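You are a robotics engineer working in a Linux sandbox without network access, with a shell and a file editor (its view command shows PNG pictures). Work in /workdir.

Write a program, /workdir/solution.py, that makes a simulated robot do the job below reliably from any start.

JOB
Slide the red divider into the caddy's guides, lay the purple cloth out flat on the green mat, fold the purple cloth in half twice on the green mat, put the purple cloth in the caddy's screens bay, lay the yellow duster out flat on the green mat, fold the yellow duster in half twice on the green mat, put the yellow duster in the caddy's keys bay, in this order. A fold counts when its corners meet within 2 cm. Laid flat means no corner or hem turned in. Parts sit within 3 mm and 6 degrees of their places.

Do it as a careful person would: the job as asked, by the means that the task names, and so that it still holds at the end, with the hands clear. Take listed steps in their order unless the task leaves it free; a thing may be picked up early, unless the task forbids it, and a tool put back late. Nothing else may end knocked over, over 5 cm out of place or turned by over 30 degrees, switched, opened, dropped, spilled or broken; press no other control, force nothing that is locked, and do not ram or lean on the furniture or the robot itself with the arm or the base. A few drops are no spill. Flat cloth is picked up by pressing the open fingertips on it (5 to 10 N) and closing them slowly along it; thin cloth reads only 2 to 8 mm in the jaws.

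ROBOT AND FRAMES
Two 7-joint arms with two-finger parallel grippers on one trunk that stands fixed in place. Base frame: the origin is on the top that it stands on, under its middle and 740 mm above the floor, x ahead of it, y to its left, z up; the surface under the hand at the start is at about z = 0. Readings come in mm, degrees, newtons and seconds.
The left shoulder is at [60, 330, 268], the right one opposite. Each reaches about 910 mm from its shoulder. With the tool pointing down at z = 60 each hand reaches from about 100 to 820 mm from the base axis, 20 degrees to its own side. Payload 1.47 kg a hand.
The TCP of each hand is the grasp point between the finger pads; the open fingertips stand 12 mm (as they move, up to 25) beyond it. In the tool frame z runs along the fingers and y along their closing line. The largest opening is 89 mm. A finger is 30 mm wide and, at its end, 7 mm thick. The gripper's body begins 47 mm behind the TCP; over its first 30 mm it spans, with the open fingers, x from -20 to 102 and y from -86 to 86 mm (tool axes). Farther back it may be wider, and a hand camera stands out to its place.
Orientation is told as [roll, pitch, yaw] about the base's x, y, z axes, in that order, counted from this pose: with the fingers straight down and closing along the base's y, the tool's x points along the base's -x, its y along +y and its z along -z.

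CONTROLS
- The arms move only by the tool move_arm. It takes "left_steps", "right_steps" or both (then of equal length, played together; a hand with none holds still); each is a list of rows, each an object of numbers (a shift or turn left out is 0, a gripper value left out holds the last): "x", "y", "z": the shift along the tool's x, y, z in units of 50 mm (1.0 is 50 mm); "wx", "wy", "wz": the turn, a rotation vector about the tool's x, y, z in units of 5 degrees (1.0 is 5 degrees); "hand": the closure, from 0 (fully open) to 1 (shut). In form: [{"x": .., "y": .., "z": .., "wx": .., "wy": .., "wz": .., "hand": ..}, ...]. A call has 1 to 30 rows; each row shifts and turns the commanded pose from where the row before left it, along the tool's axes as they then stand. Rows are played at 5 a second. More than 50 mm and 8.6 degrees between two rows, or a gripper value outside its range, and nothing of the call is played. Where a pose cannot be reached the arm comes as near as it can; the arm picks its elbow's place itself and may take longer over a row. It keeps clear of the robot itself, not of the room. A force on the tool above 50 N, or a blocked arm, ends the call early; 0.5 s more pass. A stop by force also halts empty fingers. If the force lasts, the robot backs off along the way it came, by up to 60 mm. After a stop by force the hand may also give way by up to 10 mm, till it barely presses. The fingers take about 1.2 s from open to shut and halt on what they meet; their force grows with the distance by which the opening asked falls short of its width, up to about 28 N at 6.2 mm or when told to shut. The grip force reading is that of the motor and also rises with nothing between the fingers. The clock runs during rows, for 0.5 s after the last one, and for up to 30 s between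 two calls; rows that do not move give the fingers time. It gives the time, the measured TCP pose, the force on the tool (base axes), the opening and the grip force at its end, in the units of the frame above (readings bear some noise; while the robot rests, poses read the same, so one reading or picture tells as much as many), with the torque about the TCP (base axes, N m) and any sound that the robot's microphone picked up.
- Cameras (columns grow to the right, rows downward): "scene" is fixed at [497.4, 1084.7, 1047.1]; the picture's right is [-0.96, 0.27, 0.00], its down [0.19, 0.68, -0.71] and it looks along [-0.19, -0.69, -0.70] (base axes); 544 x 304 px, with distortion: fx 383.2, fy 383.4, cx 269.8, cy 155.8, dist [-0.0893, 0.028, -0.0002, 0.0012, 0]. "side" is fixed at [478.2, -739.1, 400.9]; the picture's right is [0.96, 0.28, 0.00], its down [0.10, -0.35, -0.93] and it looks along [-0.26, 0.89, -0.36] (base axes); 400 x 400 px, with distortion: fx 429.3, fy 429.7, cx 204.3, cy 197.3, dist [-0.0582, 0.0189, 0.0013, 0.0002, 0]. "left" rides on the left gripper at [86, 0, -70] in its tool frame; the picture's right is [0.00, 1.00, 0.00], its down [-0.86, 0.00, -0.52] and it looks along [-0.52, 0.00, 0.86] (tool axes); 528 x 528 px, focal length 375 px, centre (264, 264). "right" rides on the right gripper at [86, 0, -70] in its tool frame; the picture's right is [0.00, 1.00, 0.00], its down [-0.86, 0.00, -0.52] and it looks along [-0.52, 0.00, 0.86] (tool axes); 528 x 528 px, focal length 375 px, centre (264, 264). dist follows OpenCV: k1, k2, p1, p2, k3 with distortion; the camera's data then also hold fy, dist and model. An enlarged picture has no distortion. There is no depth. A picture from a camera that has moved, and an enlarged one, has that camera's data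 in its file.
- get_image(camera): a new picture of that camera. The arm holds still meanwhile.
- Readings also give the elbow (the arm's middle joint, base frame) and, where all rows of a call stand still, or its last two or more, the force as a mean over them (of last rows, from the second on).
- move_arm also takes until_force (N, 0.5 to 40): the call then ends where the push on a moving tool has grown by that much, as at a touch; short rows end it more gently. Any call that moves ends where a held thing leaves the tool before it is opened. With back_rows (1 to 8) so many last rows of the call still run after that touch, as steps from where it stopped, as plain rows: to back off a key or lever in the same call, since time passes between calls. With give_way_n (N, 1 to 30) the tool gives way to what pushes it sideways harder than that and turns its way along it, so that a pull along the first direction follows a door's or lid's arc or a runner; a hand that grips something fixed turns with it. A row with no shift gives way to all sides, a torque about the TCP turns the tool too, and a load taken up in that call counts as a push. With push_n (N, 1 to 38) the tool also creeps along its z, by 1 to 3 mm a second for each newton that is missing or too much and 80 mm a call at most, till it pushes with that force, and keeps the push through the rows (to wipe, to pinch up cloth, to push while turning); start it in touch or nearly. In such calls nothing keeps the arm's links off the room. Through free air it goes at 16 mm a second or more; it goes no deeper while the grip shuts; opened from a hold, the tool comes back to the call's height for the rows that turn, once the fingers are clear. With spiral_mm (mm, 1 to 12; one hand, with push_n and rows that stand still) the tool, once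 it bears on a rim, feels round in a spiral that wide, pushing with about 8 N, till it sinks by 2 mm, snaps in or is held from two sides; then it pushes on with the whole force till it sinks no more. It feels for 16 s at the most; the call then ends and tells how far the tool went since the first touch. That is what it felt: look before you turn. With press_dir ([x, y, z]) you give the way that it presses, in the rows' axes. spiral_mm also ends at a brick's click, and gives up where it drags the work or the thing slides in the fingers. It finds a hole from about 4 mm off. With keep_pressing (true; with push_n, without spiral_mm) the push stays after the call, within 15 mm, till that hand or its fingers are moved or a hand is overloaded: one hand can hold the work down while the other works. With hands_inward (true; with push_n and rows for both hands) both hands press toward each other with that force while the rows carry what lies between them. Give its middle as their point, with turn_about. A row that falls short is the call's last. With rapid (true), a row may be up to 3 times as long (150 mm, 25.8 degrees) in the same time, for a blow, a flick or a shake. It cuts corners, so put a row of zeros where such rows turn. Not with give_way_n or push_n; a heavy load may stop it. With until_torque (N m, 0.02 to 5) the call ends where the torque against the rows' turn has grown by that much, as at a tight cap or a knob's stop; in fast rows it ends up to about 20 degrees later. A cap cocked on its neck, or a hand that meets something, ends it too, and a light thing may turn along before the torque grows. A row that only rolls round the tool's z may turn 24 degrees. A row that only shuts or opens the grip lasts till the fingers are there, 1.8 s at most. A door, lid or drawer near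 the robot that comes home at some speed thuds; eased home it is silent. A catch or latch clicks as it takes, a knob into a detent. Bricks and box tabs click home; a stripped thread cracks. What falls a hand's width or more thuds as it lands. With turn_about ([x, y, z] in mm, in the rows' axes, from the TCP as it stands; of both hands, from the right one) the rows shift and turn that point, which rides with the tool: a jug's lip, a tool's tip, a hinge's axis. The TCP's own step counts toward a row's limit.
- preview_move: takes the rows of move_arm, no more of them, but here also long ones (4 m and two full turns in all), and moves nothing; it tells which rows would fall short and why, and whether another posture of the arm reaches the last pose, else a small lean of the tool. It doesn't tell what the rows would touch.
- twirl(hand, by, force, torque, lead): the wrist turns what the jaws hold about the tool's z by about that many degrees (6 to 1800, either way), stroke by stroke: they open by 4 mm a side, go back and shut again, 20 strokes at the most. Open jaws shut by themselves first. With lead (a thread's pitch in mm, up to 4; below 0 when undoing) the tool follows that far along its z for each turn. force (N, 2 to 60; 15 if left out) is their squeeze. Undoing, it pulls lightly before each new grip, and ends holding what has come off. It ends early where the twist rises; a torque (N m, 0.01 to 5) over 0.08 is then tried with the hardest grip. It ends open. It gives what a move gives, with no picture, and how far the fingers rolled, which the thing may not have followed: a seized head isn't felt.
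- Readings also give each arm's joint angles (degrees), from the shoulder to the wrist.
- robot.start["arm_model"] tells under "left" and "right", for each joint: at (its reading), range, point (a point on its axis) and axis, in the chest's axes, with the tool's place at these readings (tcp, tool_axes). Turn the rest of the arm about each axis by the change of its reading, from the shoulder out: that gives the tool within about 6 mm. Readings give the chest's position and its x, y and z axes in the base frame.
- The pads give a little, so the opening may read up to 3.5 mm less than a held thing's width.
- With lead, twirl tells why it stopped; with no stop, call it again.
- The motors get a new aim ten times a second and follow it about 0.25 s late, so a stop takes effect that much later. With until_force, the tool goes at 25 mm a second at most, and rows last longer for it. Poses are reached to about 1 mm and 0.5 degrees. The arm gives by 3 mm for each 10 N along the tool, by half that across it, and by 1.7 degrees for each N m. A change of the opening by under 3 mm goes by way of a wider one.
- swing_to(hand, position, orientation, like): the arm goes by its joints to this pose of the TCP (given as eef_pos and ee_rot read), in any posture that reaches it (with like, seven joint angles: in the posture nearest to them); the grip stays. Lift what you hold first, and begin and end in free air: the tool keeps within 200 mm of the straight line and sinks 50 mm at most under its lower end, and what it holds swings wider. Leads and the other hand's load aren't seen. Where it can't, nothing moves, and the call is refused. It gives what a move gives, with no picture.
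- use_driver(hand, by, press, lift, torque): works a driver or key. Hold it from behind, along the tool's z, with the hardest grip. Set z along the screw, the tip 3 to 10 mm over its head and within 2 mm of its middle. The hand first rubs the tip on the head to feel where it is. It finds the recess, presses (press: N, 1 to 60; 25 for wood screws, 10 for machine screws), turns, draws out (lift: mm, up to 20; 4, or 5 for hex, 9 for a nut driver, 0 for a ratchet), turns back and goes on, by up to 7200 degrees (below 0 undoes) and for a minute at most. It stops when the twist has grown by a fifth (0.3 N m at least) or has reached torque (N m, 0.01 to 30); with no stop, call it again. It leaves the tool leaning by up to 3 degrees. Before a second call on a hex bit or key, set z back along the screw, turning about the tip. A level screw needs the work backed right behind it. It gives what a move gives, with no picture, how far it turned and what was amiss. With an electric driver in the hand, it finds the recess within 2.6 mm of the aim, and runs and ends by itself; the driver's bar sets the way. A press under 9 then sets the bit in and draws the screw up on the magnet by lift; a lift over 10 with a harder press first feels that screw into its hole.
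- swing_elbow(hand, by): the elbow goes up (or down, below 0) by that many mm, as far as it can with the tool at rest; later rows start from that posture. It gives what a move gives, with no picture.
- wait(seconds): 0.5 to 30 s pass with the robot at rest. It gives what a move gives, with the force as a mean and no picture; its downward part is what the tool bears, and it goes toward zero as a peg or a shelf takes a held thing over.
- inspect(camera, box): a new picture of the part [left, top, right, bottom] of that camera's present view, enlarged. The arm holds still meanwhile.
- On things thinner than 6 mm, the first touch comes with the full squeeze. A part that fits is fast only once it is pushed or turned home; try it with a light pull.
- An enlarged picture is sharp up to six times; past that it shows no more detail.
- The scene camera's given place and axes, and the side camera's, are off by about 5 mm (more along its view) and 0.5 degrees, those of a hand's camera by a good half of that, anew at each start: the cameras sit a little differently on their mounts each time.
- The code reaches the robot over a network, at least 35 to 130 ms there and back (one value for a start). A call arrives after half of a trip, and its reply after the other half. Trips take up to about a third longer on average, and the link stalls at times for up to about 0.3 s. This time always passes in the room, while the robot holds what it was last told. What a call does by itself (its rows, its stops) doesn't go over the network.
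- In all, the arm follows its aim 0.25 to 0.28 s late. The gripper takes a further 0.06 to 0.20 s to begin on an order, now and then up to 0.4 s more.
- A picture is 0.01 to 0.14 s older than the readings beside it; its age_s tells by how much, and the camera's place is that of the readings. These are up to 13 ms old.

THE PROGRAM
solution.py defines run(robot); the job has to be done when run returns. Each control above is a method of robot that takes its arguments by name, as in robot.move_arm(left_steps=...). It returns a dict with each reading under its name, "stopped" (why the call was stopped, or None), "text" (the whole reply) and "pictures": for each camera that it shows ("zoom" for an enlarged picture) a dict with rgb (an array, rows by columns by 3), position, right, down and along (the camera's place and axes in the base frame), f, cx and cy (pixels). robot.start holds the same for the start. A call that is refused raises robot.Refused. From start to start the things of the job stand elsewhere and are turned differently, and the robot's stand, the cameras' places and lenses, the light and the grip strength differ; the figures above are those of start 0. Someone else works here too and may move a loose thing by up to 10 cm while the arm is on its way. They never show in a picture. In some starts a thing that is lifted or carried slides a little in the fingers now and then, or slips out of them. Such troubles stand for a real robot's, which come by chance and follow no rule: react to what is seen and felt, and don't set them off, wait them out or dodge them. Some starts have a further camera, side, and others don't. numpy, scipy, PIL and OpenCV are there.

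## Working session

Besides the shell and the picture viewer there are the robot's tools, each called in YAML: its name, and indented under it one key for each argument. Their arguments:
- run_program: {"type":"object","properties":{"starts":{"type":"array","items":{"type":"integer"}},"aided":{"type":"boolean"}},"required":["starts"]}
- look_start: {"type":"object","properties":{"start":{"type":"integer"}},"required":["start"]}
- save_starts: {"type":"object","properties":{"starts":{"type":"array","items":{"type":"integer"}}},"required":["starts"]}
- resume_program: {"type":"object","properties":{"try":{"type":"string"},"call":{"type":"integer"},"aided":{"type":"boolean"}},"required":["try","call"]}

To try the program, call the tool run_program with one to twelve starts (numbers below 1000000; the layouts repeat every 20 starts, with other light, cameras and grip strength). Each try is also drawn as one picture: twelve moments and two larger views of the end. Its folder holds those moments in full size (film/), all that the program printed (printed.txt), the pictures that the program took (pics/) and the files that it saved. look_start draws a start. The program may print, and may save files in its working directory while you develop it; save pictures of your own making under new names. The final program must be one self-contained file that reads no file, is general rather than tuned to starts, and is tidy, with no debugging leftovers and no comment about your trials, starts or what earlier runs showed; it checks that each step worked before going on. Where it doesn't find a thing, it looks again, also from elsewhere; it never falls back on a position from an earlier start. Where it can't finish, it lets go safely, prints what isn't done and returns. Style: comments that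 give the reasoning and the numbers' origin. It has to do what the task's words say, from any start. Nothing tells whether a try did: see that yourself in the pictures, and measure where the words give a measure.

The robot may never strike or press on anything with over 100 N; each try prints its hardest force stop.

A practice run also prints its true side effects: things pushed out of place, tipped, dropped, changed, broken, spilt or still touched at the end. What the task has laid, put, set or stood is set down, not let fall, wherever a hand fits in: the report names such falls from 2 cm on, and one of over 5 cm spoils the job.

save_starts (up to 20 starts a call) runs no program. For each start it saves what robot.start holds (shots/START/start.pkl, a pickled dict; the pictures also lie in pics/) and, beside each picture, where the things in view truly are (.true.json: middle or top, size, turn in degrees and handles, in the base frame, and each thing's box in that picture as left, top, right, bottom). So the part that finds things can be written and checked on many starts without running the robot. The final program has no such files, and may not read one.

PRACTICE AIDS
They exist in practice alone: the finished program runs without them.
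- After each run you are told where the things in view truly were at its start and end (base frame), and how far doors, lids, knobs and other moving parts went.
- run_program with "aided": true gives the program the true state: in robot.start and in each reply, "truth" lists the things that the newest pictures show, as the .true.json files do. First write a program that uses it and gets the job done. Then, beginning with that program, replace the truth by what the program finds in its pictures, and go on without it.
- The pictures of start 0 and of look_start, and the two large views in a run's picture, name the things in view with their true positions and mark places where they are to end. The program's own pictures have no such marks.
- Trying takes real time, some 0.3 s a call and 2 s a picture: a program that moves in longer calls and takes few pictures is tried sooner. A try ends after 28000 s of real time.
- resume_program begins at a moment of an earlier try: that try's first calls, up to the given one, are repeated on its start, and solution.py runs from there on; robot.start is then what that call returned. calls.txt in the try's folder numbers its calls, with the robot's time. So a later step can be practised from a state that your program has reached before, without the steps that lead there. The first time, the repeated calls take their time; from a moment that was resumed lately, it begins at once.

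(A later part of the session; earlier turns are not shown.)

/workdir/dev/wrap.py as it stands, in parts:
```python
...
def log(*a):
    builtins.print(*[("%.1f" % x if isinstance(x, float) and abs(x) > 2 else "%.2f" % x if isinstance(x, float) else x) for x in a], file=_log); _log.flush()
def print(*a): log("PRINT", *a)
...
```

run_program:
  starts: [20,21,22,23,24,25,26,27,28,29,30,31]
  aided: true

```text
start 20: the program ran to its end; ended at 1665 s after 884 calls; force stops 6, the hardest at 71 N; side effects: none; picture: runs/028_start20/film.png
truly, at the start (base frame, mm): red divider middle [303.0, -27.0, 34.0], turned -1.0 degrees; purple cloth middle [249.0, 497.0, 20.0], its own corners [[263.0, 506.0, 1.0], [242.0, 410.0, 1.0], [243.0, 420.0, 2.0], [193.0, 580.0, 1.0]], 21% lying open; green mat top [320.0, 190.0, 2.0], turned 90.0 degrees; caddy's screens bay top [240.0, -165.0, 4.0], turned -90.0 degrees; yellow duster middle [456.0, 494.0, 20.0], its own corners [[497.0, 484.0, 1.0], [463.0, 382.0, 1.0], [393.0, 466.0, 38.0], [493.0, 584.0, 1.0]], 28% lying open; caddy's keys bay top [420.0, -165.0, 4.0], turned -90.0 degrees; divider stand middle [303.0, -27.0, 11.0], turned -1.0 degrees; cleaning caddy middle [330.0, -165.0, 23.0], turned -90.0 degrees
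truly, at the end (base frame, mm): red divider middle [329.0, -167.0, 33.0], turned 90.0 degrees; purple cloth middle [415.0, 254.0, 8.0], its own corners [[475.0, 311.0, 8.0], [456.0, 324.0, 5.0], [472.0, 317.0, 3.0], [473.0, 312.0, 3.0]], 27% lying open; green mat top [320.0, 190.0, 2.0], turned 90.0 degrees; caddy's screens bay top [239.0, -166.0, 4.0], turned -90.0 degrees; yellow duster middle [456.0, 494.0, 20.0], its own corners [[497.0, 484.0, 1.0], [463.0, 382.0, 1.0], [393.0, 466.0, 38.0], [493.0, 584.0, 1.0]], 28% lying open; caddy's keys bay top [419.0, -166.0, 4.0], turned -90.0 degrees; cleaning caddy middle [329.0, -166.0, 23.0], turned -90.0 degrees; divider stand middle [303.0, -28.0, 11.0], turned -1.0 degrees; lead plug middle [260.0, -408.0, 7.0], turned 0.0 degrees; lead plug middle [296.0, -428.0, 7.0], turned 0.0 degrees; lead plug middle [188.0, -398.0, 7.0], turned 0.0 degrees; lead plug middle [224.0, -448.0, 7.0], turned 0.0 degrees

start 21: the program ran to its end; ended at 1662 s after 801 calls; force stops 8, the hardest at 58 N; side effects: none; picture: runs/028_start21/film.png
truly, at the start (base frame, mm): red divider middle [203.0, -25.0, 34.0], turned -8.0 degrees; purple cloth middle [248.0, 497.0, 20.0], its own corners [[263.0, 506.0, 1.0], [242.0, 410.0, 1.0], [242.0, 420.0, 2.0], [193.0, 580.0, 1.0]], 21% lying open; green mat top [320.0, 190.0, 2.0], turned 90.0 degrees; caddy's screens bay top [240.0, -165.0, 4.0], turned -90.0 degrees; yellow duster middle [456.0, 494.0, 20.0], its own corners [[497.0, 484.0, 1.0], [463.0, 382.0, 1.0], [393.0, 466.0, 38.0], [493.0, 584.0, 1.0]], 28% lying open; caddy's keys bay top [420.0, -165.0, 4.0], turned -90.0 degrees; cleaning caddy middle [330.0, -165.0, 23.0], turned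 -90.0 degrees; divider stand middle [203.0, -25.0, 11.0], turned -8.0 degrees
truly, at the end (base frame, mm): red divider middle [322.0, -131.0, 33.0], turned 87.0 degrees; purple cloth middle [371.0, 209.0, 6.0], its own corners [[483.0, 79.0, 24.0], [263.0, 119.0, 3.0], [270.0, 353.0, 6.0], [451.0, 296.0, 3.0]], 85% lying open; green mat top [320.0, 190.0, 2.0], turned 90.0 degrees; caddy's screens bay top [232.0, -128.0, 4.0], turned -93.0 degrees; yellow duster middle [456.0, 494.0, 20.0], its own corners [[497.0, 484.0, 1.0], [463.0, 382.0, 1.0], [393.0, 466.0, 38.0], [493.0, 584.0, 1.0]], 28% lying open; caddy's keys bay top [412.0, -137.0, 4.0], turned -93.0 degrees; cleaning caddy middle [322.0, -132.0, 23.0], turned -93.0 degrees; divider stand middle [203.0, -5.0, 11.0], turned -3.0 degrees; lead plug middle [260.0, -408.0, 7.0], turned 0.0 degrees; lead plug middle [296.0, -428.0, 7.0], turned 0.0 degrees; lead plug middle [188.0, -398.0, 7.0], turned 0.0 degrees; lead plug middle [224.0, -448.0, 7.0], turned 0.0 degrees

start 22: the program ran to its end; ended at 1429 s after 672 calls; force stops 3, the hardest at 51 N; side effects: none; picture: runs/028_start22/film.png
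truly, at the start (base frame, mm): red divider middle [270.0, -32.0, 34.0], turned -4.0 degrees; purple cloth middle [248.0, 497.0, 20.0], its own corners [[263.0, 506.0, 1.0], [242.0, 410.0, 1.0], [242.0, 420.0, 2.0], [193.0, 580.0, 1.0]], 21% lying open; green mat top [320.0, 190.0, 2.0], turned 90.0 degrees; caddy's screens bay top [240.0, -165.0, 4.0], turned -90.0 degrees; yellow duster middle [456.0, 494.0, 20.0], its own corners [[497.0, 484.0, 1.0], [463.0, 382.0, 1.0], [393.0, 466.0, 38.0], [493.0, 584.0, 1.0]], 28% lying open; caddy's keys bay top [420.0, -165.0, 4.0], turned -90.0 degrees; divider stand middle [270.0, -32.0, 11.0], turned -4.0 degrees; cleaning caddy middle [330.0, -165.0, 23.0], turned -90.0 degrees
truly, at the end (base frame, mm): red divider middle [330.0, -166.0, 33.0], turned 90.0 degrees; purple cloth middle [363.0, 186.0, 7.0], its own corners [[472.0, 310.0, 3.0], [479.0, 78.0, 10.0], [247.0, 77.0, 3.0], [259.0, 283.0, 3.0]], 84% lying open; green mat top [320.0, 190.0, 2.0], turned 90.0 degrees; caddy's screens bay top [240.0, -165.0, 4.0], turned -90.0 degrees; yellow duster middle [456.0, 494.0, 20.0], its own corners [[497.0, 484.0, 1.0], [463.0, 382.0, 1.0], [393.0, 466.0, 38.0], [493.0, 584.0, 1.0]], 28% lying open; caddy's keys bay top [420.0, -166.0, 4.0], turned -90.0 degrees; cleaning caddy middle [330.0, -166.0, 23.0], turned -90.0 degrees; divider stand middle [270.0, -32.0, 11.0], turned -4.0 degrees; lead plug middle [260.0, -408.0, 7.0], turned 0.0 degrees; lead plug middle [296.0, -428.0, 7.0], turned 0.0 degrees; lead plug middle [188.0, -398.0, 7.0], turned 0.0 degrees; lead plug middle [224.0, -448.0, 7.0], turned 0.0 degrees

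start 23: the program ran to its end; ended at 1846 s after 912 calls; force stops 4, the hardest at 50 N; side effects: none; picture: runs/028_start23/film.png
truly, at the start (base frame, mm): red divider middle [307.0, -29.0, 34.0], turned 1.0 degrees; purple cloth middle [248.0, 497.0, 20.0], its own corners [[263.0, 506.0, 1.0], [242.0, 410.0, 1.0], [242.0, 420.0, 2.0], [193.0, 580.0, 1.0]], 21% lying open; green mat top [320.0, 190.0, 2.0], turned 90.0 degrees; caddy's screens bay top [240.0, -165.0, 4.0], turned -90.0 degrees; yellow duster middle [456.0, 494.0, 20.0], its own corners [[497.0, 484.0, 1.0], [463.0, 382.0, 1.0], [393.0, 466.0, 38.0], [493.0, 584.0, 1.0]], 28% lying open; caddy's keys bay top [420.0, -165.0, 4.0], turned -90.0 degrees; divider stand middle [307.0, -29.0, 11.0], turned 1.0 degrees; cleaning caddy middle [330.0, -165.0, 23.0], turned -90.0 degrees
truly, at the end (base frame, mm): red divider middle [330.0, -164.0, 33.0], turned 90.0 degrees; purple cloth middle [341.0, 48.0, 17.0], its own corners [[256.0, 20.0, 5.0], [458.0, 49.0, 19.0], [244.0, 121.0, 3.0], [357.0, 107.0, 8.0]], 30% lying open; green mat top [320.0, 190.0, 2.0], turned 90.0 degrees; caddy's screens bay top [240.0, -165.0, 4.0], turned -90.0 degrees; yellow duster middle [343.0, 370.0, 15.0], its own corners [[286.0, 411.0, 6.0], [319.0, 371.0, 30.0], [272.0, 391.0, 9.0], [268.0, 397.0, 1.0]], 25% lying open; caddy's keys bay top [420.0, -164.0, 4.0], turned -90.0 degrees; cleaning caddy middle [330.0, -164.0, 23.0], turned -90.0 degrees; divider stand middle [307.0, -28.0, 11.0], turned 1.0 degrees; lead plug middle [260.0, -408.0, 7.0], turned 0.0 degrees; lead plug middle [296.0, -428.0, 7.0], turned 0.0 degrees; lead plug middle [188.0, -398.0, 7.0], turned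 0.0 degrees; lead plug middle [224.0, -448.0, 7.0], turned 0.0 degrees

start 24: the program ran to its end; ended at 1769 s after 862 calls; force stops 5, the hardest at 63 N; side effects: none; picture: runs/028_start24/film.png
truly, at the start (base frame, mm): red divider middle [227.0, -31.0, 34.0], turned 3.0 degrees; purple cloth middle [248.0, 497.0, 20.0], its own corners [[263.0, 506.0, 1.0], [242.0, 410.0, 1.0], [242.0, 420.0, 2.0], [193.0, 580.0, 1.0]], 21% lying open; green mat top [320.0, 190.0, 2.0], turned 90.0 degrees; caddy's screens bay top [240.0, -165.0, 4.0], turned -90.0 degrees; yellow duster middle [456.0, 494.0, 20.0], its own corners [[497.0, 484.0, 1.0], [463.0, 382.0, 1.0], [393.0, 466.0, 38.0], [493.0, 584.0, 1.0]], 28% lying open; caddy's keys bay top [420.0, -165.0, 4.0], turned -90.0 degrees; divider stand middle [227.0, -31.0, 11.0], turned 3.0 degrees; cleaning caddy middle [330.0, -165.0, 23.0], turned -90.0 degrees
truly, at the end (base frame, mm): red divider middle [331.0, -165.0, 33.0], turned 90.0 degrees; purple cloth middle [234.0, -170.0, 9.0], its own corners [[288.0, -114.0, 7.0], [288.0, -110.0, 13.0], [278.0, -101.0, 14.0], [287.0, -108.0, 5.0]], 26% lying open; green mat top [320.0, 190.0, 2.0], turned 90.0 degrees; caddy's screens bay top [240.0, -165.0, 4.0], turned -90.0 degrees; yellow duster middle [326.0, 41.0, 17.0], its own corners [[461.0, 42.0, 29.0], [276.0, 31.0, 53.0], [303.0, 101.0, 3.0], [354.0, 25.0, 12.0]], 24% lying open; caddy's keys bay top [420.0, -165.0, 4.0], turned -90.0 degrees; cleaning caddy middle [330.0, -165.0, 23.0], turned -90.0 degrees; divider stand middle [227.0, -31.0, 11.0], turned 3.0 degrees; lead plug middle [260.0, -408.0, 7.0], turned 0.0 degrees; lead plug middle [296.0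, -428.0, 7.0], turned 0.0 degrees; lead plug middle [188.0, -398.0, 7.0], turned 0.0 degrees; lead plug middle [224.0, -448.0, 7.0], turned 0.0 degrees

start 25: the program ran to its end; ended at 2166 s after 1041 calls; force stops 8, the hardest at 70 N; side effects: none; picture: runs/028_start25/film.png
truly, at the start (base frame, mm): red divider middle [286.0, -30.0, 34.0], turned -1.0 degrees; purple cloth middle [249.0, 497.0, 20.0], its own corners [[263.0, 506.0, 1.0], [242.0, 410.0, 1.0], [243.0, 420.0, 2.0], [193.0, 580.0, 1.0]], 21% lying open; green mat top [320.0, 190.0, 2.0], turned 90.0 degrees; caddy's screens bay top [240.0, -165.0, 4.0], turned -90.0 degrees; yellow duster middle [456.0, 494.0, 20.0], its own corners [[497.0, 484.0, 1.0], [463.0, 382.0, 1.0], [393.0, 466.0, 38.0], [493.0, 584.0, 1.0]], 28% lying open; caddy's keys bay top [420.0, -165.0, 4.0], turned -90.0 degrees; divider stand middle [286.0, -30.0, 11.0], turned -1.0 degrees; cleaning caddy middle [330.0, -165.0, 23.0], turned -90.0 degrees
truly, at the end (base frame, mm): red divider middle [330.0, -166.0, 33.0], turned 90.0 degrees; purple cloth middle [249.0, -162.0, 10.0], its own corners [[321.0, -109.0, 5.0], [288.0, -97.0, 12.0], [306.0, -121.0, 13.0], [310.0, -101.0, 6.0]], 24% lying open; green mat top [320.0, 190.0, 2.0], turned 90.0 degrees; caddy's screens bay top [240.0, -165.0, 4.0], turned -90.0 degrees; yellow duster middle [414.0, -168.0, 9.0], its own corners [[453.0, -97.0, 14.0], [464.0, -99.0, 13.0], [475.0, -103.0, 5.0], [462.0, -112.0, 21.0]], 26% lying open; caddy's keys bay top [420.0, -165.0, 4.0], turned -90.0 degrees; cleaning caddy middle [330.0, -165.0, 23.0], turned -90.0 degrees; divider stand middle [286.0, -31.0, 11.0], turned -1.0 degrees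; lead plug middle [260.0, -408.0, 7.0], turned 0.0 degrees; lead plug middle [296.0, -428.0, 7.0], turned 0.0 degrees; lead plug middle [188.0, -398.0, 7.0], turned 0.0 degrees; lead plug middle [224.0, -448.0, 7.0], turned 0.0 degrees

start 26: the program ran to its end; ended at 785 s after 417 calls; force stops 24, the hardest at 64 N; side effects: none; picture: runs/028_start26/film.png
truly, at the start (base frame, mm): red divider middle [260.0, -25.0, 34.0], turned -7.0 degrees; purple cloth middle [249.0, 497.0, 20.0], its own corners [[263.0, 506.0, 1.0], [242.0, 410.0, 1.0], [243.0, 420.0, 2.0], [193.0, 580.0, 1.0]], 21% lying open; green mat top [320.0, 190.0, 2.0], turned 90.0 degrees; caddy's screens bay top [240.0, -165.0, 4.0], turned -90.0 degrees; yellow duster middle [456.0, 494.0, 20.0], its own corners [[497.0, 484.0, 1.0], [463.0, 382.0, 1.0], [393.0, 466.0, 38.0], [493.0, 584.0, 1.0]], 28% lying open; caddy's keys bay top [420.0, -165.0, 4.0], turned -90.0 degrees; divider stand middle [260.0, -25.0, 11.0], turned -7.0 degrees; cleaning caddy middle [330.0, -165.0, 23.0], turned -90.0 degrees
truly, at the end (base frame, mm): red divider middle [329.0, -166.0, 33.0], turned 90.0 degrees; purple cloth middle [320.0, 109.0, 14.0], its own corners [[249.0, 161.0, 3.0], [464.0, 94.0, 3.0], [231.0, 4.0, 7.0], [367.0, 137.0, 4.0]], 41% lying open; green mat top [320.0, 190.0, 2.0], turned 90.0 degrees; caddy's screens bay top [240.0, -165.0, 4.0], turned -90.0 degrees; yellow duster middle [456.0, 494.0, 20.0], its own corners [[497.0, 484.0, 1.0], [463.0, 382.0, 1.0], [393.0, 466.0, 38.0], [493.0, 584.0, 1.0]], 28% lying open; caddy's keys bay top [420.0, -165.0, 4.0], turned -90.0 degrees; cleaning caddy middle [330.0, -165.0, 23.0], turned -90.0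 degrees; divider stand middle [260.0, -25.0, 11.0], turned -6.0 degrees; lead plug middle [260.0, -408.0, 7.0], turned 0.0 degrees; lead plug middle [296.0, -428.0, 7.0], turned 0.0 degrees; lead plug middle [188.0, -398.0, 7.0], turned 0.0 degrees; lead plug middle [224.0, -448.0, 7.0], turned 0.0 degrees

start 27: the program ran to its end; ended at 1243 s after 695 calls; force stops 1, the hardest at 50 N; side effects: none; picture: runs/028_start27/film.png
truly, at the start (base frame, mm): red divider middle [314.0, -27.0, 34.0], turned -2.0 degrees; purple cloth middle [248.0, 497.0, 20.0], its own corners [[263.0, 506.0, 1.0], [242.0, 410.0, 1.0], [242.0, 420.0, 2.0], [193.0, 580.0, 1.0]], 21% lying open; green mat top [320.0, 190.0, 2.0], turned 90.0 degrees; caddy's screens bay top [240.0, -165.0, 4.0], turned -90.0 degrees; yellow duster middle [456.0, 494.0, 20.0], its own corners [[497.0, 484.0, 1.0], [463.0, 382.0, 1.0], [393.0, 466.0, 38.0], [493.0, 584.0, 1.0]], 28% lying open; caddy's keys bay top [420.0, -165.0, 4.0], turned -90.0 degrees; divider stand middle [314.0, -27.0, 11.0], turned -2.0 degrees; cleaning caddy middle [330.0, -165.0, 23.0], turned -90.0 degrees
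truly, at the end (base frame, mm): red divider middle [330.0, -165.0, 33.0], turned 90.0 degrees; purple cloth middle [415.0, 186.0, 5.0], its own corners [[478.0, 62.0, 3.0], [477.0, 311.0, 3.0], [477.0, 309.0, 4.0], [468.0, 65.0, 8.0]], 49% lying open; green mat top [320.0, 190.0, 2.0], turned 90.0 degrees; caddy's screens bay top [240.0, -165.0, 4.0], turned -90.0 degrees; yellow duster middle [456.0, 491.0, 19.0], its own corners [[497.0, 480.0, 1.0], [462.0, 364.0, 1.0], [393.0, 465.0, 39.0], [492.0, 584.0, 1.0]], 30% lying open; caddy's keys bay top [420.0, -165.0, 4.0], turned -90.0 degrees; divider stand middle [314.0, -27.0, 11.0], turned -2.0 degrees; cleaning caddy middle [330.0, -165.0, 23.0], turned -90.0 degrees; lead plug middle [260.0, -408.0, 7.0], turned 0.0 degrees; lead plug middle [296.0, -428.0, 7.0], turned 0.0 degrees; lead plug middle [188.0, -398.0, 7.0], turned 0.0 degrees; lead plug middle [224.0, -448.0, 7.0], turned 0.0 degrees

start 28: the program ran to its end; ended at 1146 s after 546 calls; force stops 2, the hardest at 50 N; side effects: none; picture: runs/028_start28/film.png
truly, at the start (base frame, mm): red divider middle [296.0, -26.0, 34.0], turned -4.0 degrees; purple cloth middle [248.0, 497.0, 20.0], its own corners [[263.0, 506.0, 1.0], [242.0, 410.0, 1.0], [242.0, 420.0, 2.0], [193.0, 580.0, 1.0]], 21% lying open; green mat top [320.0, 190.0, 2.0], turned 90.0 degrees; caddy's screens bay top [240.0, -165.0, 4.0], turned -90.0 degrees; yellow duster middle [456.0, 494.0, 20.0], its own corners [[497.0, 484.0, 1.0], [463.0, 382.0, 1.0], [393.0, 466.0, 38.0], [493.0, 584.0, 1.0]], 28% lying open; caddy's keys bay top [420.0, -165.0, 4.0], turned -90.0 degrees; divider stand middle [296.0, -26.0, 11.0], turned -4.0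 degrees; cleaning caddy middle [330.0, -165.0, 23.0], turned -90.0 degrees
truly, at the end (base frame, mm): red divider middle [330.0, -166.0, 33.0], turned 90.0 degrees; purple cloth middle [342.0, 206.0, 4.0], its own corners [[465.0, 75.0, 3.0], [464.0, 323.0, 18.0], [221.0, 333.0, 7.0], [213.0, 85.0, 10.0]], 98% lying open; green mat top [320.0, 190.0, 2.0], turned 90.0 degrees; caddy's screens bay top [240.0, -165.0, 4.0], turned -90.0 degrees; yellow duster middle [456.0, 494.0, 20.0], its own corners [[497.0, 484.0, 1.0], [463.0, 382.0, 1.0], [393.0, 466.0, 38.0], [493.0, 584.0, 1.0]], 28% lying open; caddy's keys bay top [420.0, -165.0, 4.0], turned -90.0 degrees; cleaning caddy middle [330.0, -165.0, 23.0], turned -90.0 degrees; divider stand middle [296.0, -26.0, 11.0], turned -5.0 degrees; lead plug middle [260.0, -408.0, 7.0], turned 0.0 degrees; lead plug middle [296.0, -428.0, 7.0], turned 0.0 degrees; lead plug middle [188.0, -398.0, 7.0], turned 0.0 degrees; lead plug middle [224.0, -448.0, 7.0], turned 0.0 degrees

start 29: the program ran to its end; ended at 1580 s after 770 calls; force stops 7, the hardest at 65 N; side effects: none; picture: runs/028_start29/film.png
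truly, at the start (base frame, mm): red divider middle [292.0, -31.0, 34.0], turned 5.0 degrees; purple cloth middle [249.0, 497.0, 20.0], its own corners [[263.0, 506.0, 1.0], [242.0, 410.0, 1.0], [243.0, 420.0, 2.0], [193.0, 580.0, 1.0]], 21% lying open; green mat top [320.0, 190.0, 2.0], turned 90.0 degrees; caddy's screens bay top [240.0, -165.0, 4.0], turned -90.0 degrees; yellow duster middle [456.0, 494.0, 20.0], its own corners [[497.0, 484.0, 1.0], [463.0, 382.0, 1.0], [393.0, 466.0, 38.0], [493.0, 584.0, 1.0]], 28% lying open; caddy's keys bay top [420.0, -165.0, 4.0], turned -90.0 degrees; divider stand middle [292.0, -31.0, 11.0], turned 5.0 degrees; cleaning caddy middle [330.0, -165.0, 23.0], turned -90.0 degrees
truly, at the end (base frame, mm): red divider middle [331.0, -165.0, 33.0], turned 90.0 degrees; purple cloth middle [352.0, 182.0, 4.0], its own corners [[225.0, 72.0, 7.0], [450.0, 76.0, 21.0], [472.0, 288.0, 25.0], [240.0, 316.0, 4.0]], 94% lying open; green mat top [320.0, 190.0, 2.0], turned 90.0 degrees; caddy's screens bay top [241.0, -167.0, 4.0], turned -90.0 degrees; yellow duster middle [456.0, 494.0, 20.0], its own corners [[497.0, 484.0, 1.0], [463.0, 382.0, 1.0], [393.0, 466.0, 38.0], [493.0, 584.0, 1.0]], 28% lying open; caddy's keys bay top [421.0, -166.0, 4.0], turned -90.0 degrees; cleaning caddy middle [331.0, -166.0, 23.0], turned -90.0 degrees; divider stand middle [292.0, -31.0, 11.0], turned 5.0 degrees; lead plug middle [260.0, -408.0, 7.0], turned 0.0 degrees; lead plug middle [296.0, -428.0, 7.0], turned 0.0 degrees; lead plug middle [188.0, -398.0, 7.0], turned 0.0 degrees; lead plug middle [224.0, -448.0, 7.0], turned 0.0 degrees

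start 30: the program ran to its end; ended at 1864 s after 1105 calls; force stops 8, the hardest at 80 N; side effects: none; picture: runs/028_start30/film.png
truly, at the start (base frame, mm): red divider middle [285.0, -29.0, 34.0], turned -6.0 degrees; purple cloth middle [248.0, 497.0, 20.0], its own corners [[263.0, 506.0, 1.0], [242.0, 410.0, 1.0], [242.0, 420.0, 2.0], [193.0, 580.0, 1.0]], 21% lying open; green mat top [320.0, 190.0, 2.0], turned 90.0 degrees; caddy's screens bay top [240.0, -165.0, 4.0], turned -90.0 degrees; yellow duster middle [456.0, 494.0, 20.0], its own corners [[497.0, 484.0, 1.0], [463.0, 382.0, 1.0], [393.0, 466.0, 38.0], [493.0, 584.0, 1.0]], 28% lying open; caddy's keys bay top [420.0, -165.0, 4.0], turned -90.0 degrees; divider stand middle [285.0, -29.0, 11.0], turned -6.0 degrees; cleaning caddy middle [330.0, -165.0, 23.0], turned -90.0 degrees
truly, at the end (base frame, mm): red divider middle [327.0, -163.0, 33.0], turned 90.0 degrees; purple cloth middle [324.0, 258.0, 18.0], its own corners [[336.0, 417.0, 11.0], [349.0, 263.0, 10.0], [363.0, 152.0, 3.0], [305.0, 238.0, 3.0]], 30% lying open; green mat top [320.0, 190.0, 2.0], turned 90.0 degrees; caddy's screens bay top [237.0, -164.0, 4.0], turned -90.0 degrees; yellow duster middle [456.0, 494.0, 20.0], its own corners [[497.0, 484.0, 1.0], [466.0, 380.0, 1.0], [393.0, 466.0, 38.0], [493.0, 584.0, 1.0]], 29% lying open; caddy's keys bay top [417.0, -163.0, 4.0], turned -90.0 degrees; divider stand middle [286.0, -28.0, 11.0], turned -6.0 degrees; cleaning caddy middle [327.0, -163.0, 23.0], turned -90.0 degrees

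start 31: the program ran to its end; ended at 969 s after 529 calls; force stops 4, the hardest at 50 N; side effects: none; picture: runs/028_start31/film.png
truly, at the start (base frame, mm): red divider middle [230.0, -26.0, 34.0], turned -6.0 degrees; purple cloth middle [249.0, 497.0, 20.0], its own corners [[263.0, 506.0, 1.0], [242.0, 410.0, 1.0], [243.0, 420.0, 2.0], [193.0, 580.0, 1.0]], 21% lying open; green mat top [320.0, 190.0, 2.0], turned 90.0 degrees; caddy's screens bay top [240.0, -165.0, 4.0], turned -90.0 degrees; yellow duster middle [456.0, 494.0, 20.0], its own corners [[497.0, 484.0, 1.0], [463.0, 382.0, 1.0], [393.0, 466.0, 38.0], [493.0, 584.0, 1.0]], 28% lying open; caddy's keys bay top [420.0, -165.0, 4.0], turned -90.0 degrees; divider stand middle [230.0, -26.0, 11.0], turned -6.0 degrees; cleaning caddy middle [330.0, -165.0, 23.0], turned -90.0 degrees
truly, at the end (base frame, mm): red divider middle [331.0, -165.0, 33.0], turned 90.0 degrees; purple cloth middle [417.0, 191.0, 7.0], its own corners [[462.0, 67.0, 3.0], [466.0, 65.0, 9.0], [485.0, 307.0, 3.0], [478.0, 316.0, 9.0]], 48% lying open; green mat top [320.0, 190.0, 2.0], turned 90.0 degrees; caddy's screens bay top [240.0, -166.0, 4.0], turned -90.0 degrees; yellow duster middle [456.0, 494.0, 20.0], its own corners [[497.0, 484.0, 1.0], [463.0, 382.0, 1.0], [393.0, 466.0, 38.0], [493.0, 584.0, 1.0]], 28% lying open; caddy's keys bay top [420.0, -165.0, 4.0], turned -90.0 degrees; divider stand middle [230.0, -26.0, 11.0], turned -6.0 degrees; cleaning caddy middle [330.0, -165.0, 23.0], turned -90.0 degrees; lead plug middle [260.0, -408.0, 7.0], turned 0.0 degrees; lead plug middle [296.0, -428.0, 7.0], turned 0.0 degrees; lead plug middle [188.0, -398.0, 7.0], turned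 0.0 degrees; lead plug middle [224.0, -448.0, 7.0], turned 0.0 degrees
```

```bash
cd /workdir && python3 dev/sum.py 028
```

```text
20 C f-1.26 f-1.22 s p p p p p p s p p p p p p s p p p p p p s p | D !#230 S329 S244 FLAT sh i i F1:9 i F2:18 AGAIN D !#318 x S134 x S310 x !#362 x S218 sh x x S217 i i FLAT sh x i i F1:14 i F2:21 AGAIN D x S190 S134 sh x !#519 x !#526 S224 i i i FLAT sh x i i F1:12 AGAIN D x !#604 !#607 S163 !#618 x !#624 x S243 i FLAT sh x x x AGAIN sh sh D !#689 x !#697 S315 x S139 !#719 !#722 D x x x D x S345 !#788 x !#794 x S207 i i sh S224 FLAT sh i i F1:9 i F2:23 AGAIN (the purple cloth does not stay folded) T2972
21 C s p p | D !#86 S203 !#95 x !#98 x !#101 x S206 i i i sh !#148 x S236 i i FLAT sh x !#184 !#185 x !#190 i i F1:11 AGAIN D !#239 S317 S152 !#278 x S319 !#297 x !#304 S345 !#307 S221 S241 i i i sh x S221 i i i sh x x S215 FLAT sh !#435 x i i F1:16 AGAIN D S195 x S221 sh i sh S233 FLAT sh !#545 i i F1:181 AGAIN D x S305 !#602 S192 S200 x x !#639 S345 S203 i sh x S204 i i sh S263 i i sh sh !#745 x S251 sh i i i sh x S232 (the purple cloth does not lie flat) T2904
22 C s p | D !#72 x x !#84 x !#96 S195 x S241 S232 i !#137 i sh S245 !#158 sh !#180 S202 S285 !#206 x x S233 i i FLAT sh x i i F1:12 i F2:23 AGAIN D x S258 S231 i sh S262 !#350 sh FLAT sh !#368 i i F1:1 i F2:22 AGAIN D S253 S151 sh !#455 x S145 S152 sh S152 !#495 sh x x S345 x S224 i i x S150 !#599 x !#606 S141 !#620 x S201 !#639 x S233 sh !#663 x x x (the purple cloth does not lie flat) T2713
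23 C s p p p p p p | D !#111 x x !#123 !#127 S324 !#140 x S161 sh S249 i i FLAT sh !#195 i i F1:134 AGAIN D x !#236 x !#243 S207 x x S237 !#280 x x S149 x !#312 S185 x S234 S241 FLAT sh x i i F1:159 AGAIN D x !#408 x S317 S345 D x x S326 S240 FLAT sh !#498 !#499 i i F1:234 AGAIN D !#523 x x S259 !#561 x !#567 x S287 S252 S231 i FLAT sh i i F1:12 i F2:212 AGAIN D !#667 x !#684 x S345 S221 S144 S326 S157 !#757 !#768 x S182 sh S234 !#805 x S129 S345 !#841 x S162 !#860 x x S205 i i i sh S345 !#909 (the purple cloth does not lie flat) T3559
24 C s p | D S317 x x S221 i i i sh S248 !#134 sh FLAT sh i i F1:4 AGAIN D D !#228 x S345 x x !#259 x !#270 x !#276 x S341 S245 i i FLAT sh x i i F1:9 AGAIN D x !#375 D S290 !#411 x S202 i sh x !#442 S220 i i i FLAT sh !#477 x !#483 x i i F1:16 i F2:19 ST:17 | D S340 S239 i i FLAT sh !#599 i i F1:170 AGAIN D x S345 S232 sh S235 x x S241 sh i sh x S251 !#736 sh S329 S233 !#779 S345 !#790 x !#793 x !#796 x x S174 S127 !#829 sh !#843 x !#851 x S345 (the yellow duster does not lie flat) T3072
25 C f0.4 s p | D !#73 x !#79 S301 x S221 sh !#118 x x S213 i i sh S229 sh S254 FLAT sh i i F1:11 i F2:29 ST:35 | D !#263 x !#269 x S345 !#290 x S136 !#299 !#302 !#303 sh x x !#336 !#337 S136 !#338 S236 i i i FLAT sh x !#390 i i F1:203 AGAIN D x !#434 S331 x S203 sh S221 sh i i i x S246 i i FLAT sh x i i F1:6 i F2:58 AGAIN D x S320 x S231 i i sh S240 i FLAT sh i i F1:10 LEFT i AGAIN D S270 S239 x x S241 sh !#821 S177 x x x S212 x !#869 x S206 i i i sh !#912 S185 !#923 x !#930 S168 x S260 !#962 x !#966 x !#972 S213 FLAT sh i i F1:8 i F2:13 ST:24 | T3759
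26 C s p | D x x S204 S242 i i sh sh S262 FLAT sh x i i F1:10 AGAIN D !#200 S293 x S246 x x S255 !#255 x !#261 x S228 sh S187 !#295 x !#298 x !#301 x !#311 x !#314 x !#317 x !#327 x !#330 x !#333 x !#343 x !#346 x !#349 x !#359 x !#362 x !#365 x !#375 x !#378 x !#381 x !#391 x !#394 x !#397 x !#407 x !#410 x !#413 x (the purple cloth does not lie flat) T1358
27 C s p | D !#70 x !#79 S234 x x x x x x x x x S287 S222 sh S258 !#201 sh !#218 x S345 !#237 x S240 FLAT sh i i F1:34 AGAIN D !#297 x S268 S312 x x S207 sh S245 i sh S232 i FLAT sh x x i i F1:8 AGAIN D x x S338 x S200 S257 FLAT sh i i F1:4 LEFT i AGAIN D D D x x D D D D x x D D x x D D x x D x x D x x D x x (the purple cloth does not lie flat) T2298
28 C s p p | D !#86 x x S298 x !#115 x S249 FLAT sh !#145 i i F1:13 i F2:26 AGAIN D !#184 x x !#209 x S122 x S139 sh S182 sh S228 FLAT sh !#299 i i F1:107 AGAIN D S313 x x S206 i sh sh S233 i i sh !#417 S252 !#422 sh S340 x !#458 x x x S340 x S244 !#503 x S321 S229 i (the purple cloth does not lie flat) T2353
29 C s p p p p p p s p p p p p p s p p p p p p | D !#180 x S345 x S246 !#220 x x !#234 x !#245 x x S234 sh i i i i sh S215 i i FLAT sh x i i F1:7 i F2:25 AGAIN D !#387 x S279 !#406 x x S226 sh !#435 S237 i i FLAT sh !#463 i i F1:13 i F2:17 ST:34 AGAIN D x S100 !#552 x S118 !#561 S222 !#587 x !#594 S345 x !#616 S142 !#618 !#631 x x x S155 S156 sh S155 sh x S157 sh x S215 S225 !#759 x S206 (the purple cloth does not lie flat) T2972
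30 C s p p p p p p s p p p p p p s p p p p p p s p p p p p p s p p p p p p s p p p p p p s p p p p p p | D !#390 x !#396 !#399 S249 !#413 x !#419 x !#425 x S152 !#453 x x S238 !#478 x S233 sh S250 FLAT sh !#517 x i i F1:4 i F2:49 AGAIN D !#579 x !#585 x !#591 S277 !#603 x !#609 x S345 x S222 !#647 x !#651 S223 FLAT sh i i F1:10 AGAIN D !#707 x S345 !#737 x S180 x S336 S248 sh !#793 x S218 i i FLAT sh !#828 i i F1:147 AGAIN D S343 S245 i !#896 S196 !#909 x S197 S345 S155 D !#979 x !#982 x x D !#993 x x x D D D !#1065 x D (the purple cloth does not lie flat) T3167
31 C s p | D !#70 x !#76 !#77 x !#85 S241 !#98 x S204 x S138 sh S249 i i FLAT sh !#172 AGAIN D x !#205 S199 S172 x x x S282 S127 !#282 x x S286 !#305 !#306 x S151 sh S231 i sh !#355 S235 FLAT sh i i F1:17 LEFT i AGAIN D x x D x x D D D x x D D x x D D x x D x x D D D D (the purple cloth does not lie flat) T1892
```

```bash
cd /workdir && cat runs/028_*/log.txt | grep STOP | grep -v "by as much" | sed -E 's/.*o[0-9.-]+ (\{[^}]*\})? *STOP/\1/; s/row [0-9]+//; s/[0-9]+(\.[0-9]+)? N/N/' | cut -c1-130 | sort | uniq -c | sort -rn | head -14; echo; sed -n '/mv#67 /,/mv#112 /p' runs/028_start31/log.txt | cut -c1-235 | grep -v "^SHAPE\|preview" | head -50
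```

```text
     69  stopped in  (left hand): the held thing left the tool; the commanded pose is now the measured one
     51  stopped in  (right hand): the held thing left the tool; the commanded pose is now the measured one
     30  stopped in  (right hand): the force on the tool passed its limit at N (the readings are from after the stop) (hand on the other a
     27 {'push_n': 20} stopped in  (left hand): the force on the tool passed its limit at N (the readings are from after the stop); the co
     11  stopped in  (left hand): the force on the tool passed its limit at N (the readings are from after the stop) (hand on the other ar
      5 {'push_n': 6} stopped in  (left hand): the force on the tool passed its limit at N (the readings are from after the stop); the com
      5 {'push_n': 20} stopped in  (right hand): the force on the tool passed its limit at N (the readings are from after the stop); the c
      2 {'until_force': 2} stopped in  (right hand): the held thing left the tool; the commanded pose is now the measured one
      2 {'until_force': 2} stopped in  (left hand): the held thing left the tool; the commanded pose is now the measured one
      2  stopped in  (left hand): the arm was blocked (arm near the other arm); the commanded pose is now the measured one
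      1 {'until_force': 2} stopped in  (left hand): the arm was blocked (arm near the other arm); the commanded pose is now the measured o
      1 {'push_n': 6} stopped in  (left hand): the held thing left the tool; the commanded pose is now the measured one
      1 {'push_n': 5} stopped in  (left hand): the force on the tool passed its limit at N (the readings are from after the stop); the com
      1 {'push_n': 20} stopped in  (left hand): the held thing left the tool; the commanded pose is now the measured one
```

```bash
cd /workdir && cat > dev/l.py <<'P'
import sys,re
# l.py run a b : compact log between calls a and b
a,b=int(sys.argv[2]),int(sys.argv[3]); n=0
for l in open('/workdir/runs/%s/log.txt'%sys.argv[1]):
    m=re.search(r'mv#(\d+)',l)
    if m: n=int(m.group(1))
    if a<=n<=b and 'preview' not in l:
        l=re.sub(r' t=\S+ T=\d+','',l.strip()); l=re.sub(r'\s+',' ',l); l=re.sub(r'np\.\w+|array','',l); l=re.sub(r'\. ',' ',l).replace('[ ','[').replace('stopped in ','').replace('(the readings are from after the stop)','').replace('; the commanded pose is now the measured one','').replace('the force on the tool passed its limit at','')
        if len(sys.argv)<5: l=re.sub(r' e\[.*?\]','',l); l=re.sub(r'(?<![o\d])(\d+)\.\d\b',r'\1',l)
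        print(l[:230])
P
python3 dev/l.py 028_start31 58 104
```

```text
mv#58 3 l [225 421 32 -222 -1 -1] F[-0 -0 0] o31.6
mv#59 11 l [234 430 26 -222 -1 -1] F[-0 -0 19] o11.5 {'push_n': 20}
mv#60 4 l [236 433 27 -222 -1 -1] F[-0 -1 7] o2.6 {'push_n': 6}
mv#61 3 l [239 436 37 -222 -1 -1] F[-0 0 -0] o2.4
TAKE 24 {'left': 2}
mv#62 15 l [339 386 421 -180 0 0] F[0 0 -0] o2.4
mv#63 19 l [339 66 37 -180 0 0] F[-0 0 0] o2.4
mv#64 5 l [339 65 111 -180 0 0] F[-0 0 -0] o14.4
mv#65 9 l [277 223 340 -180 -19 0] F[-0 0 0] o88.4
TRUTH k066 [[267, 344, 25], [327, 297, 13], [345, 51, 13], [296, 207, 7]] open 0.43 top 33
SHAPE k066 cover 0.45 corners [[265, 350], [204, 77], [346, 45], [408, 318]] sides [280 146 280 146] missing [1 91 7 23] crooked [71 77 10 19]
PLAN 72 {'left': (([265, 349]), -151), 'right': (([345, 51]), 45)} {'left': -90.0398532785538, 'right': -90.03985327855375}
mv#68 29 l [270 346 39 -150 -1 2 ] F[0 0 -0] o24.0 r [343 53 42 44 1 -1] F[0 -0 -0] o23.9
mv#69 3 l [267 345 31 -150 -1 1] F[0 1 -0] o24.0 r [344 52 30 44 1 -1] F[0 1 -0] o23.9
mv#70 10 l [271 342 28 -150 -1 2] F[1 0 2 ] o4.5 r [339 59 29 44 1 -1] F[0 -1 1] o5.3 {'push_n': 20} STOP row 10 (left hand):  50 N ; the commanded pose is now the me
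mv#71 3 l [272 338 27 -150 -1 2] F[-1 2 6] o0.0 r [337 63 28 44 1 -1] F[0 -0 4] o0.0 {'push_n': 6}
mv#72 3 l [275 334 40 -150 -1 2] F[-0 -0 -0] o0.0 r [333 65 39 44 1 -1] F[0 0 0] o0.0
TAKE 16 {'left': 0, 'right': 0}
mv#73 5 l [274 335 110 -150 -1 2] F[0 -0 0] o12.1 r [333 63 108 44 1 -1] F[-0 0 -0] o11.9
mv#74 6 l [267 344 43 -150 -0 1] F[-0 0 -0] o30.8 r [340 55 41 44 1 -1] F[-0 0 0] o31.0
mv#75 3 l [268 342 32 -150 -0 1] F[-0 -0 0] o30.8 r [340 56 30 44 1 -1] F[0 -0 0] o31.0
mv#76 10 l [272 338 27 -151 -0 2] F[1 -3 2] o7.8 r [336 62 29 45 1 -2] F[-0 -0 2] o12.4 {'push_n': 20} STOP row 9 (left hand):  50 N ; the commanded pose is now the mea
mv#77 3 l [272 339 27 -150 -1 2] F[-1 0 1] o16.3 r [337 61 29 45 1 -2] F[-1 -0 2] o12.4 {'push_n': 6} STOP row 1 (left hand):  50 N ; the commanded pose is now the mea
mv#78 3 l [274 334 40 -150 -1 2] F[0 0 0] o0.8 r [333 65 41 45 1 -2 ] F[-0 0 0] o0.7
TAKE 23 {'left': 0, 'right': 0}
mv#79 5 r [335 63 110 45 1 -2] F[-0 -0 0] o12.8
mv#80 6 r [338 57 43 44 1 -1] F[0 0 0] o37.9
mv#81 3 r [338 59 32 44 1 -1] F[0 -0 0] o37.9
mv#82 11 r [332 68 28 44 1 -1] F[-1 -6 21 ] o15.6 {'push_n': 20}
mv#83 4 r [328 71 28 44 1 -1] F[1 -2 7] o7.8 {'push_n': 6}
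mv#84 3 r [321 75 37 44 1 -1] F[-1 0 0] o2.1
TAKE 30 {'right': 2}
mv#85 23 l [288 325 184 -135 -0 -0] F[0 0 0] o0.2 r [319 80 186 11 -0 -0] F[0 0 1] o2.1 STOP row 9 (left hand): the held thing left the tool
SPAN 241 0.20 2
mv#86 28 l [465 323 29 -45 24 24] F[0 1 -0] o0.2 r [466 58 28 -135 25 -24] F[-1 -0 4] o2.1
mv#87 5 l [481 339 107 -45 24 24] F[0 0 0] o12.0 r [481 38 108 -135 24 -24] F[-1 0 -0] o14.1
mv#88 7 r [350 -142 258 -147 0 0] F[-0 -0 0] o14.1
mv#89 21 l [279 191 332 -180 -18 -0] F[-0 -0 0] o88.9
mv#91 14 l [327 118 336 -270 0 18] F[-0 -0 0] o88.9
TRUTH k092 [[283, 120, 3], [225, 54, 20], [458, 102, 18], [285, 67, 9]] open 0.39 top 33
SHAPE k092 cover 0.40 corners [[450, 182], [203, 130], [235, -23], [482, 29]] sides [252 156 252 156] missing [78 34 5 36] crooked [74 16 28 59]
PLAN 63 {'left': (([212, 95]), -96), 'right': (([473, 67]), -112)} {'left': -270.0398532785538, 'right': -90.0398532785538}
mv#94 27 l [214 95 43 -96 -1 0] F[0 -0 -0] o24.3 r [469 68 38 -112 2 -0] F[-0 0 -0] o24.1
mv#95 3 l [214 94 32 -96 -1 0] F[-0 -0 -0] o24.3 r [471 66 33 -112 2 -0] F[0 0 -0] o24.1
mv#96 10 l [224 91 27 -96 -1 0] F[-2 3 18] o8.2 r [467 72 28 -112 1 -0] F[-1 -5 20] o8.0 {'push_n': 20}
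mv#97 3 l [226 92 28 -96 -2 0] F[-1 -1 1] o2.5 r [463 72 28 -112 1 -0] F[3 -1 6] o0.0 {'push_n': 6}
mv#98 3 l [230 93 38 -96 -1 0] F[-1 0 -0] o1.9 r [456 73 36 -112 2 -0] F[-0 -0 -0] o0.0 STOP row 3 (right hand): the held thing left the tool
TAKE 16 {'left': 1, 'right': 0}
mv#99 5 r [458 70 109 -112 2 -0] F[1 -1 -0] o12.0
mv#100 6 r [467 69 43 -112 1 -0] F[0 0 0] o30.7
mv#101 3 r [467 69 31 -112 1 -0] F[-0 0 0 ] o30.7
mv#102 10 r [461 75 28 -112 1 -0] F[-1 -3 18] o9.5 {'push_n': 20}
mv#103 3 r [456 74 28 -112 1 -0] F[2 -1 5] o1.8 {'push_n': 6}
mv#104 3 r [448 77 36 -112 1 -0] F[0 0 -0] o1.8
TAKE 23 {'right': 1}
```

```bash
cd /workdir && grep -n "OPT = " old/src1/p6.py; sed -n '/def clamp\|def take/,/def let_go/p' old/src1/p6.py; for r in 011 013; do echo $r takes $(cat runs/${r}_*/log.txt | grep -c "^TAKE\|^CLAMP") left $(cat runs/${r}_*/log.txt | grep -c "left the tool") lim $(cat runs/${r}_*/log.txt | grep -c "passed its limit"); done; grep -h "^TAKE\|^CLAMP" runs/013_*/log.txt | head -30 | cut -c1-80 | tr '\n' ' '; echo; grep -h "^SPAN" runs/013_*/log.txt | cut -d' ' -f2 | tr '\n' ' '
python3 - <<'P'
import glob,re,collections
st=collections.defaultdict(list)
for f in glob.glob('/workdir/runs/028_*/log.txt'):
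    for l in open(f):
        if l.startswith('TAKE'):
            st[float(l.split()[1])]+=list(eval(l[l.index('{'):]).values())
import numpy as np
print()
for k in sorted(st): v=np.array(st[k]); print(k,len(v),np.histogram(v,[-1,.7,1.2,1.5,2.2,3.5,12,100])[0])
P
```

```text
3:OPT = dict(lean=33.0, slide=0.5, reach=34.0, hem=0, rank=0, fold_reach=30.0, fold_slide=0.5, thick_slide=0.0)  # DEV
    def take(self, grips, reach=None, slide=None, layers=1):
        """Pinch up tips; grips maps a hand to (tip, yaw).  The inner finger presses on the
        cloth and draws it against the outer one, where it rises between the pads."""
        arms = self.arms
        reach = OPT["reach"] if reach is None else reach
        slide = OPT["slide"] if slide is None else slide
        for deeper in (0, 10):
            gap = reach + deeper + 8
            if not arms.go({hand: self.approach(hand, *grip, reach + deeper) for hand, grip in grips.items()}):
                return False
            arms.go({hand: Way(z=arms.place(hand)[2] - 13 + CLOTH_LAYER * layers, rows=3) for hand in grips})
            arms.go({hand: [Way(rows=2)] + [Way(arms.place(hand)[:2] - tip.inward * slide * (gap - g) / 2, gap=g)
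                                            for g in np.linspace(gap, 0, 8)[1:]]
                     for hand, (tip, _) in grips.items()}, push_n=7)
            arms.go({hand: Way(z=arms.place(hand)[2] + 4, gap=0) for hand in grips}, rest=1)
            log("TAKE", deeper, {h: arms.gap(h) for h in grips})  # DEV
            for h in grips: self.eyes.snap(h); tlog(self.colour)  # DEV
            grips = {hand: grip for hand, grip in grips.items() if not self.holds(hand)}
            if not grips:
                return True
        return False

    def let_go(self, *hands, gap=18):
011 takes 0 left 0 lim 0
013 takes 76 left 9 lim 2
TAKE 0 {'left': 3.9} TAKE 0 {'left': 3.0, 'right': 6.1} TAKE 0 {'left': 0.2, 'right': 1.6} TAKE 10 {'left': 1.8} TAKE 0 {'left': 0.0, 'right': 0.1} TAKE 10 {'left': 0.2, 'right': 2.3} TAKE 0 {'left': 2.3, 'right': 2.2} TAKE 0 {'left': 0.0, 'right': 1.5} TAKE 10 {'left': 0.0} TAKE 0 {'left': 5.8} TAKE 0 {'left': 2.3, 'right': 2.2} TAKE 0 {'left': 2.7, 'right': 2.0} TAKE 0 {'left': 2.5, 'right': 1.8} TAKE 0 {'left': 8.0} TAKE 0 {'right': 2.7} TAKE 0 {'left': 2.6} TAKE 0 {'left': 1.8, 'right': 2.8} TAKE 0 {'left': 1.2, 'right': 3.0} TAKE 0 {'left': 1.8, 'right': 0.0} TAKE 10 {'right': 2.3} TAKE 0 {'left': 2.0, 'right': 0.0} TAKE 10 {'right': 0.1} TAKE 0 {'left': 1.6, 'right': 0.0} TAKE 10 {'right': 0.4} TAKE 0 {'left': 2.6} TAKE 0 {'left': 1.9, 'right': 2.4} TAKE 0 {'left': 0.0, 'right': 2.5} TAKE 10 {'left': 2.2} TAKE 0 {'left': 0.0, 'right': 1.5} TAKE 10 {'left': 1.9} 
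312.7 234.4 323.6 300.3 227.9 295.0 237.9 243.9 300.3 189.5 337.0 236.5 171.1 216.8 198.7 227.3 236.5 337.0 230.4 304.7 337.0 184.8 322.1 232.4 165.4 230.0 237.3 316.0 233.0 245.7 328.0 238.7 230.5 238.3 284.8 
16.0 566 [203  25  65 246  26   1   0]
23.0 206 [83  9  9 79 22  4  0]
24.0 83 [11  2  4 28  9 16 13]
28.0 4 [0 0 0 1 2 1 0]
30.0 84 [36  2  6 38  1  1  0]
31.0 25 [16  0  0  6  2  1  0]
34.0 23 [ 0  0  1  2 10 10  0]
38.0 16 [16  0  0  0  0  0  0]
```

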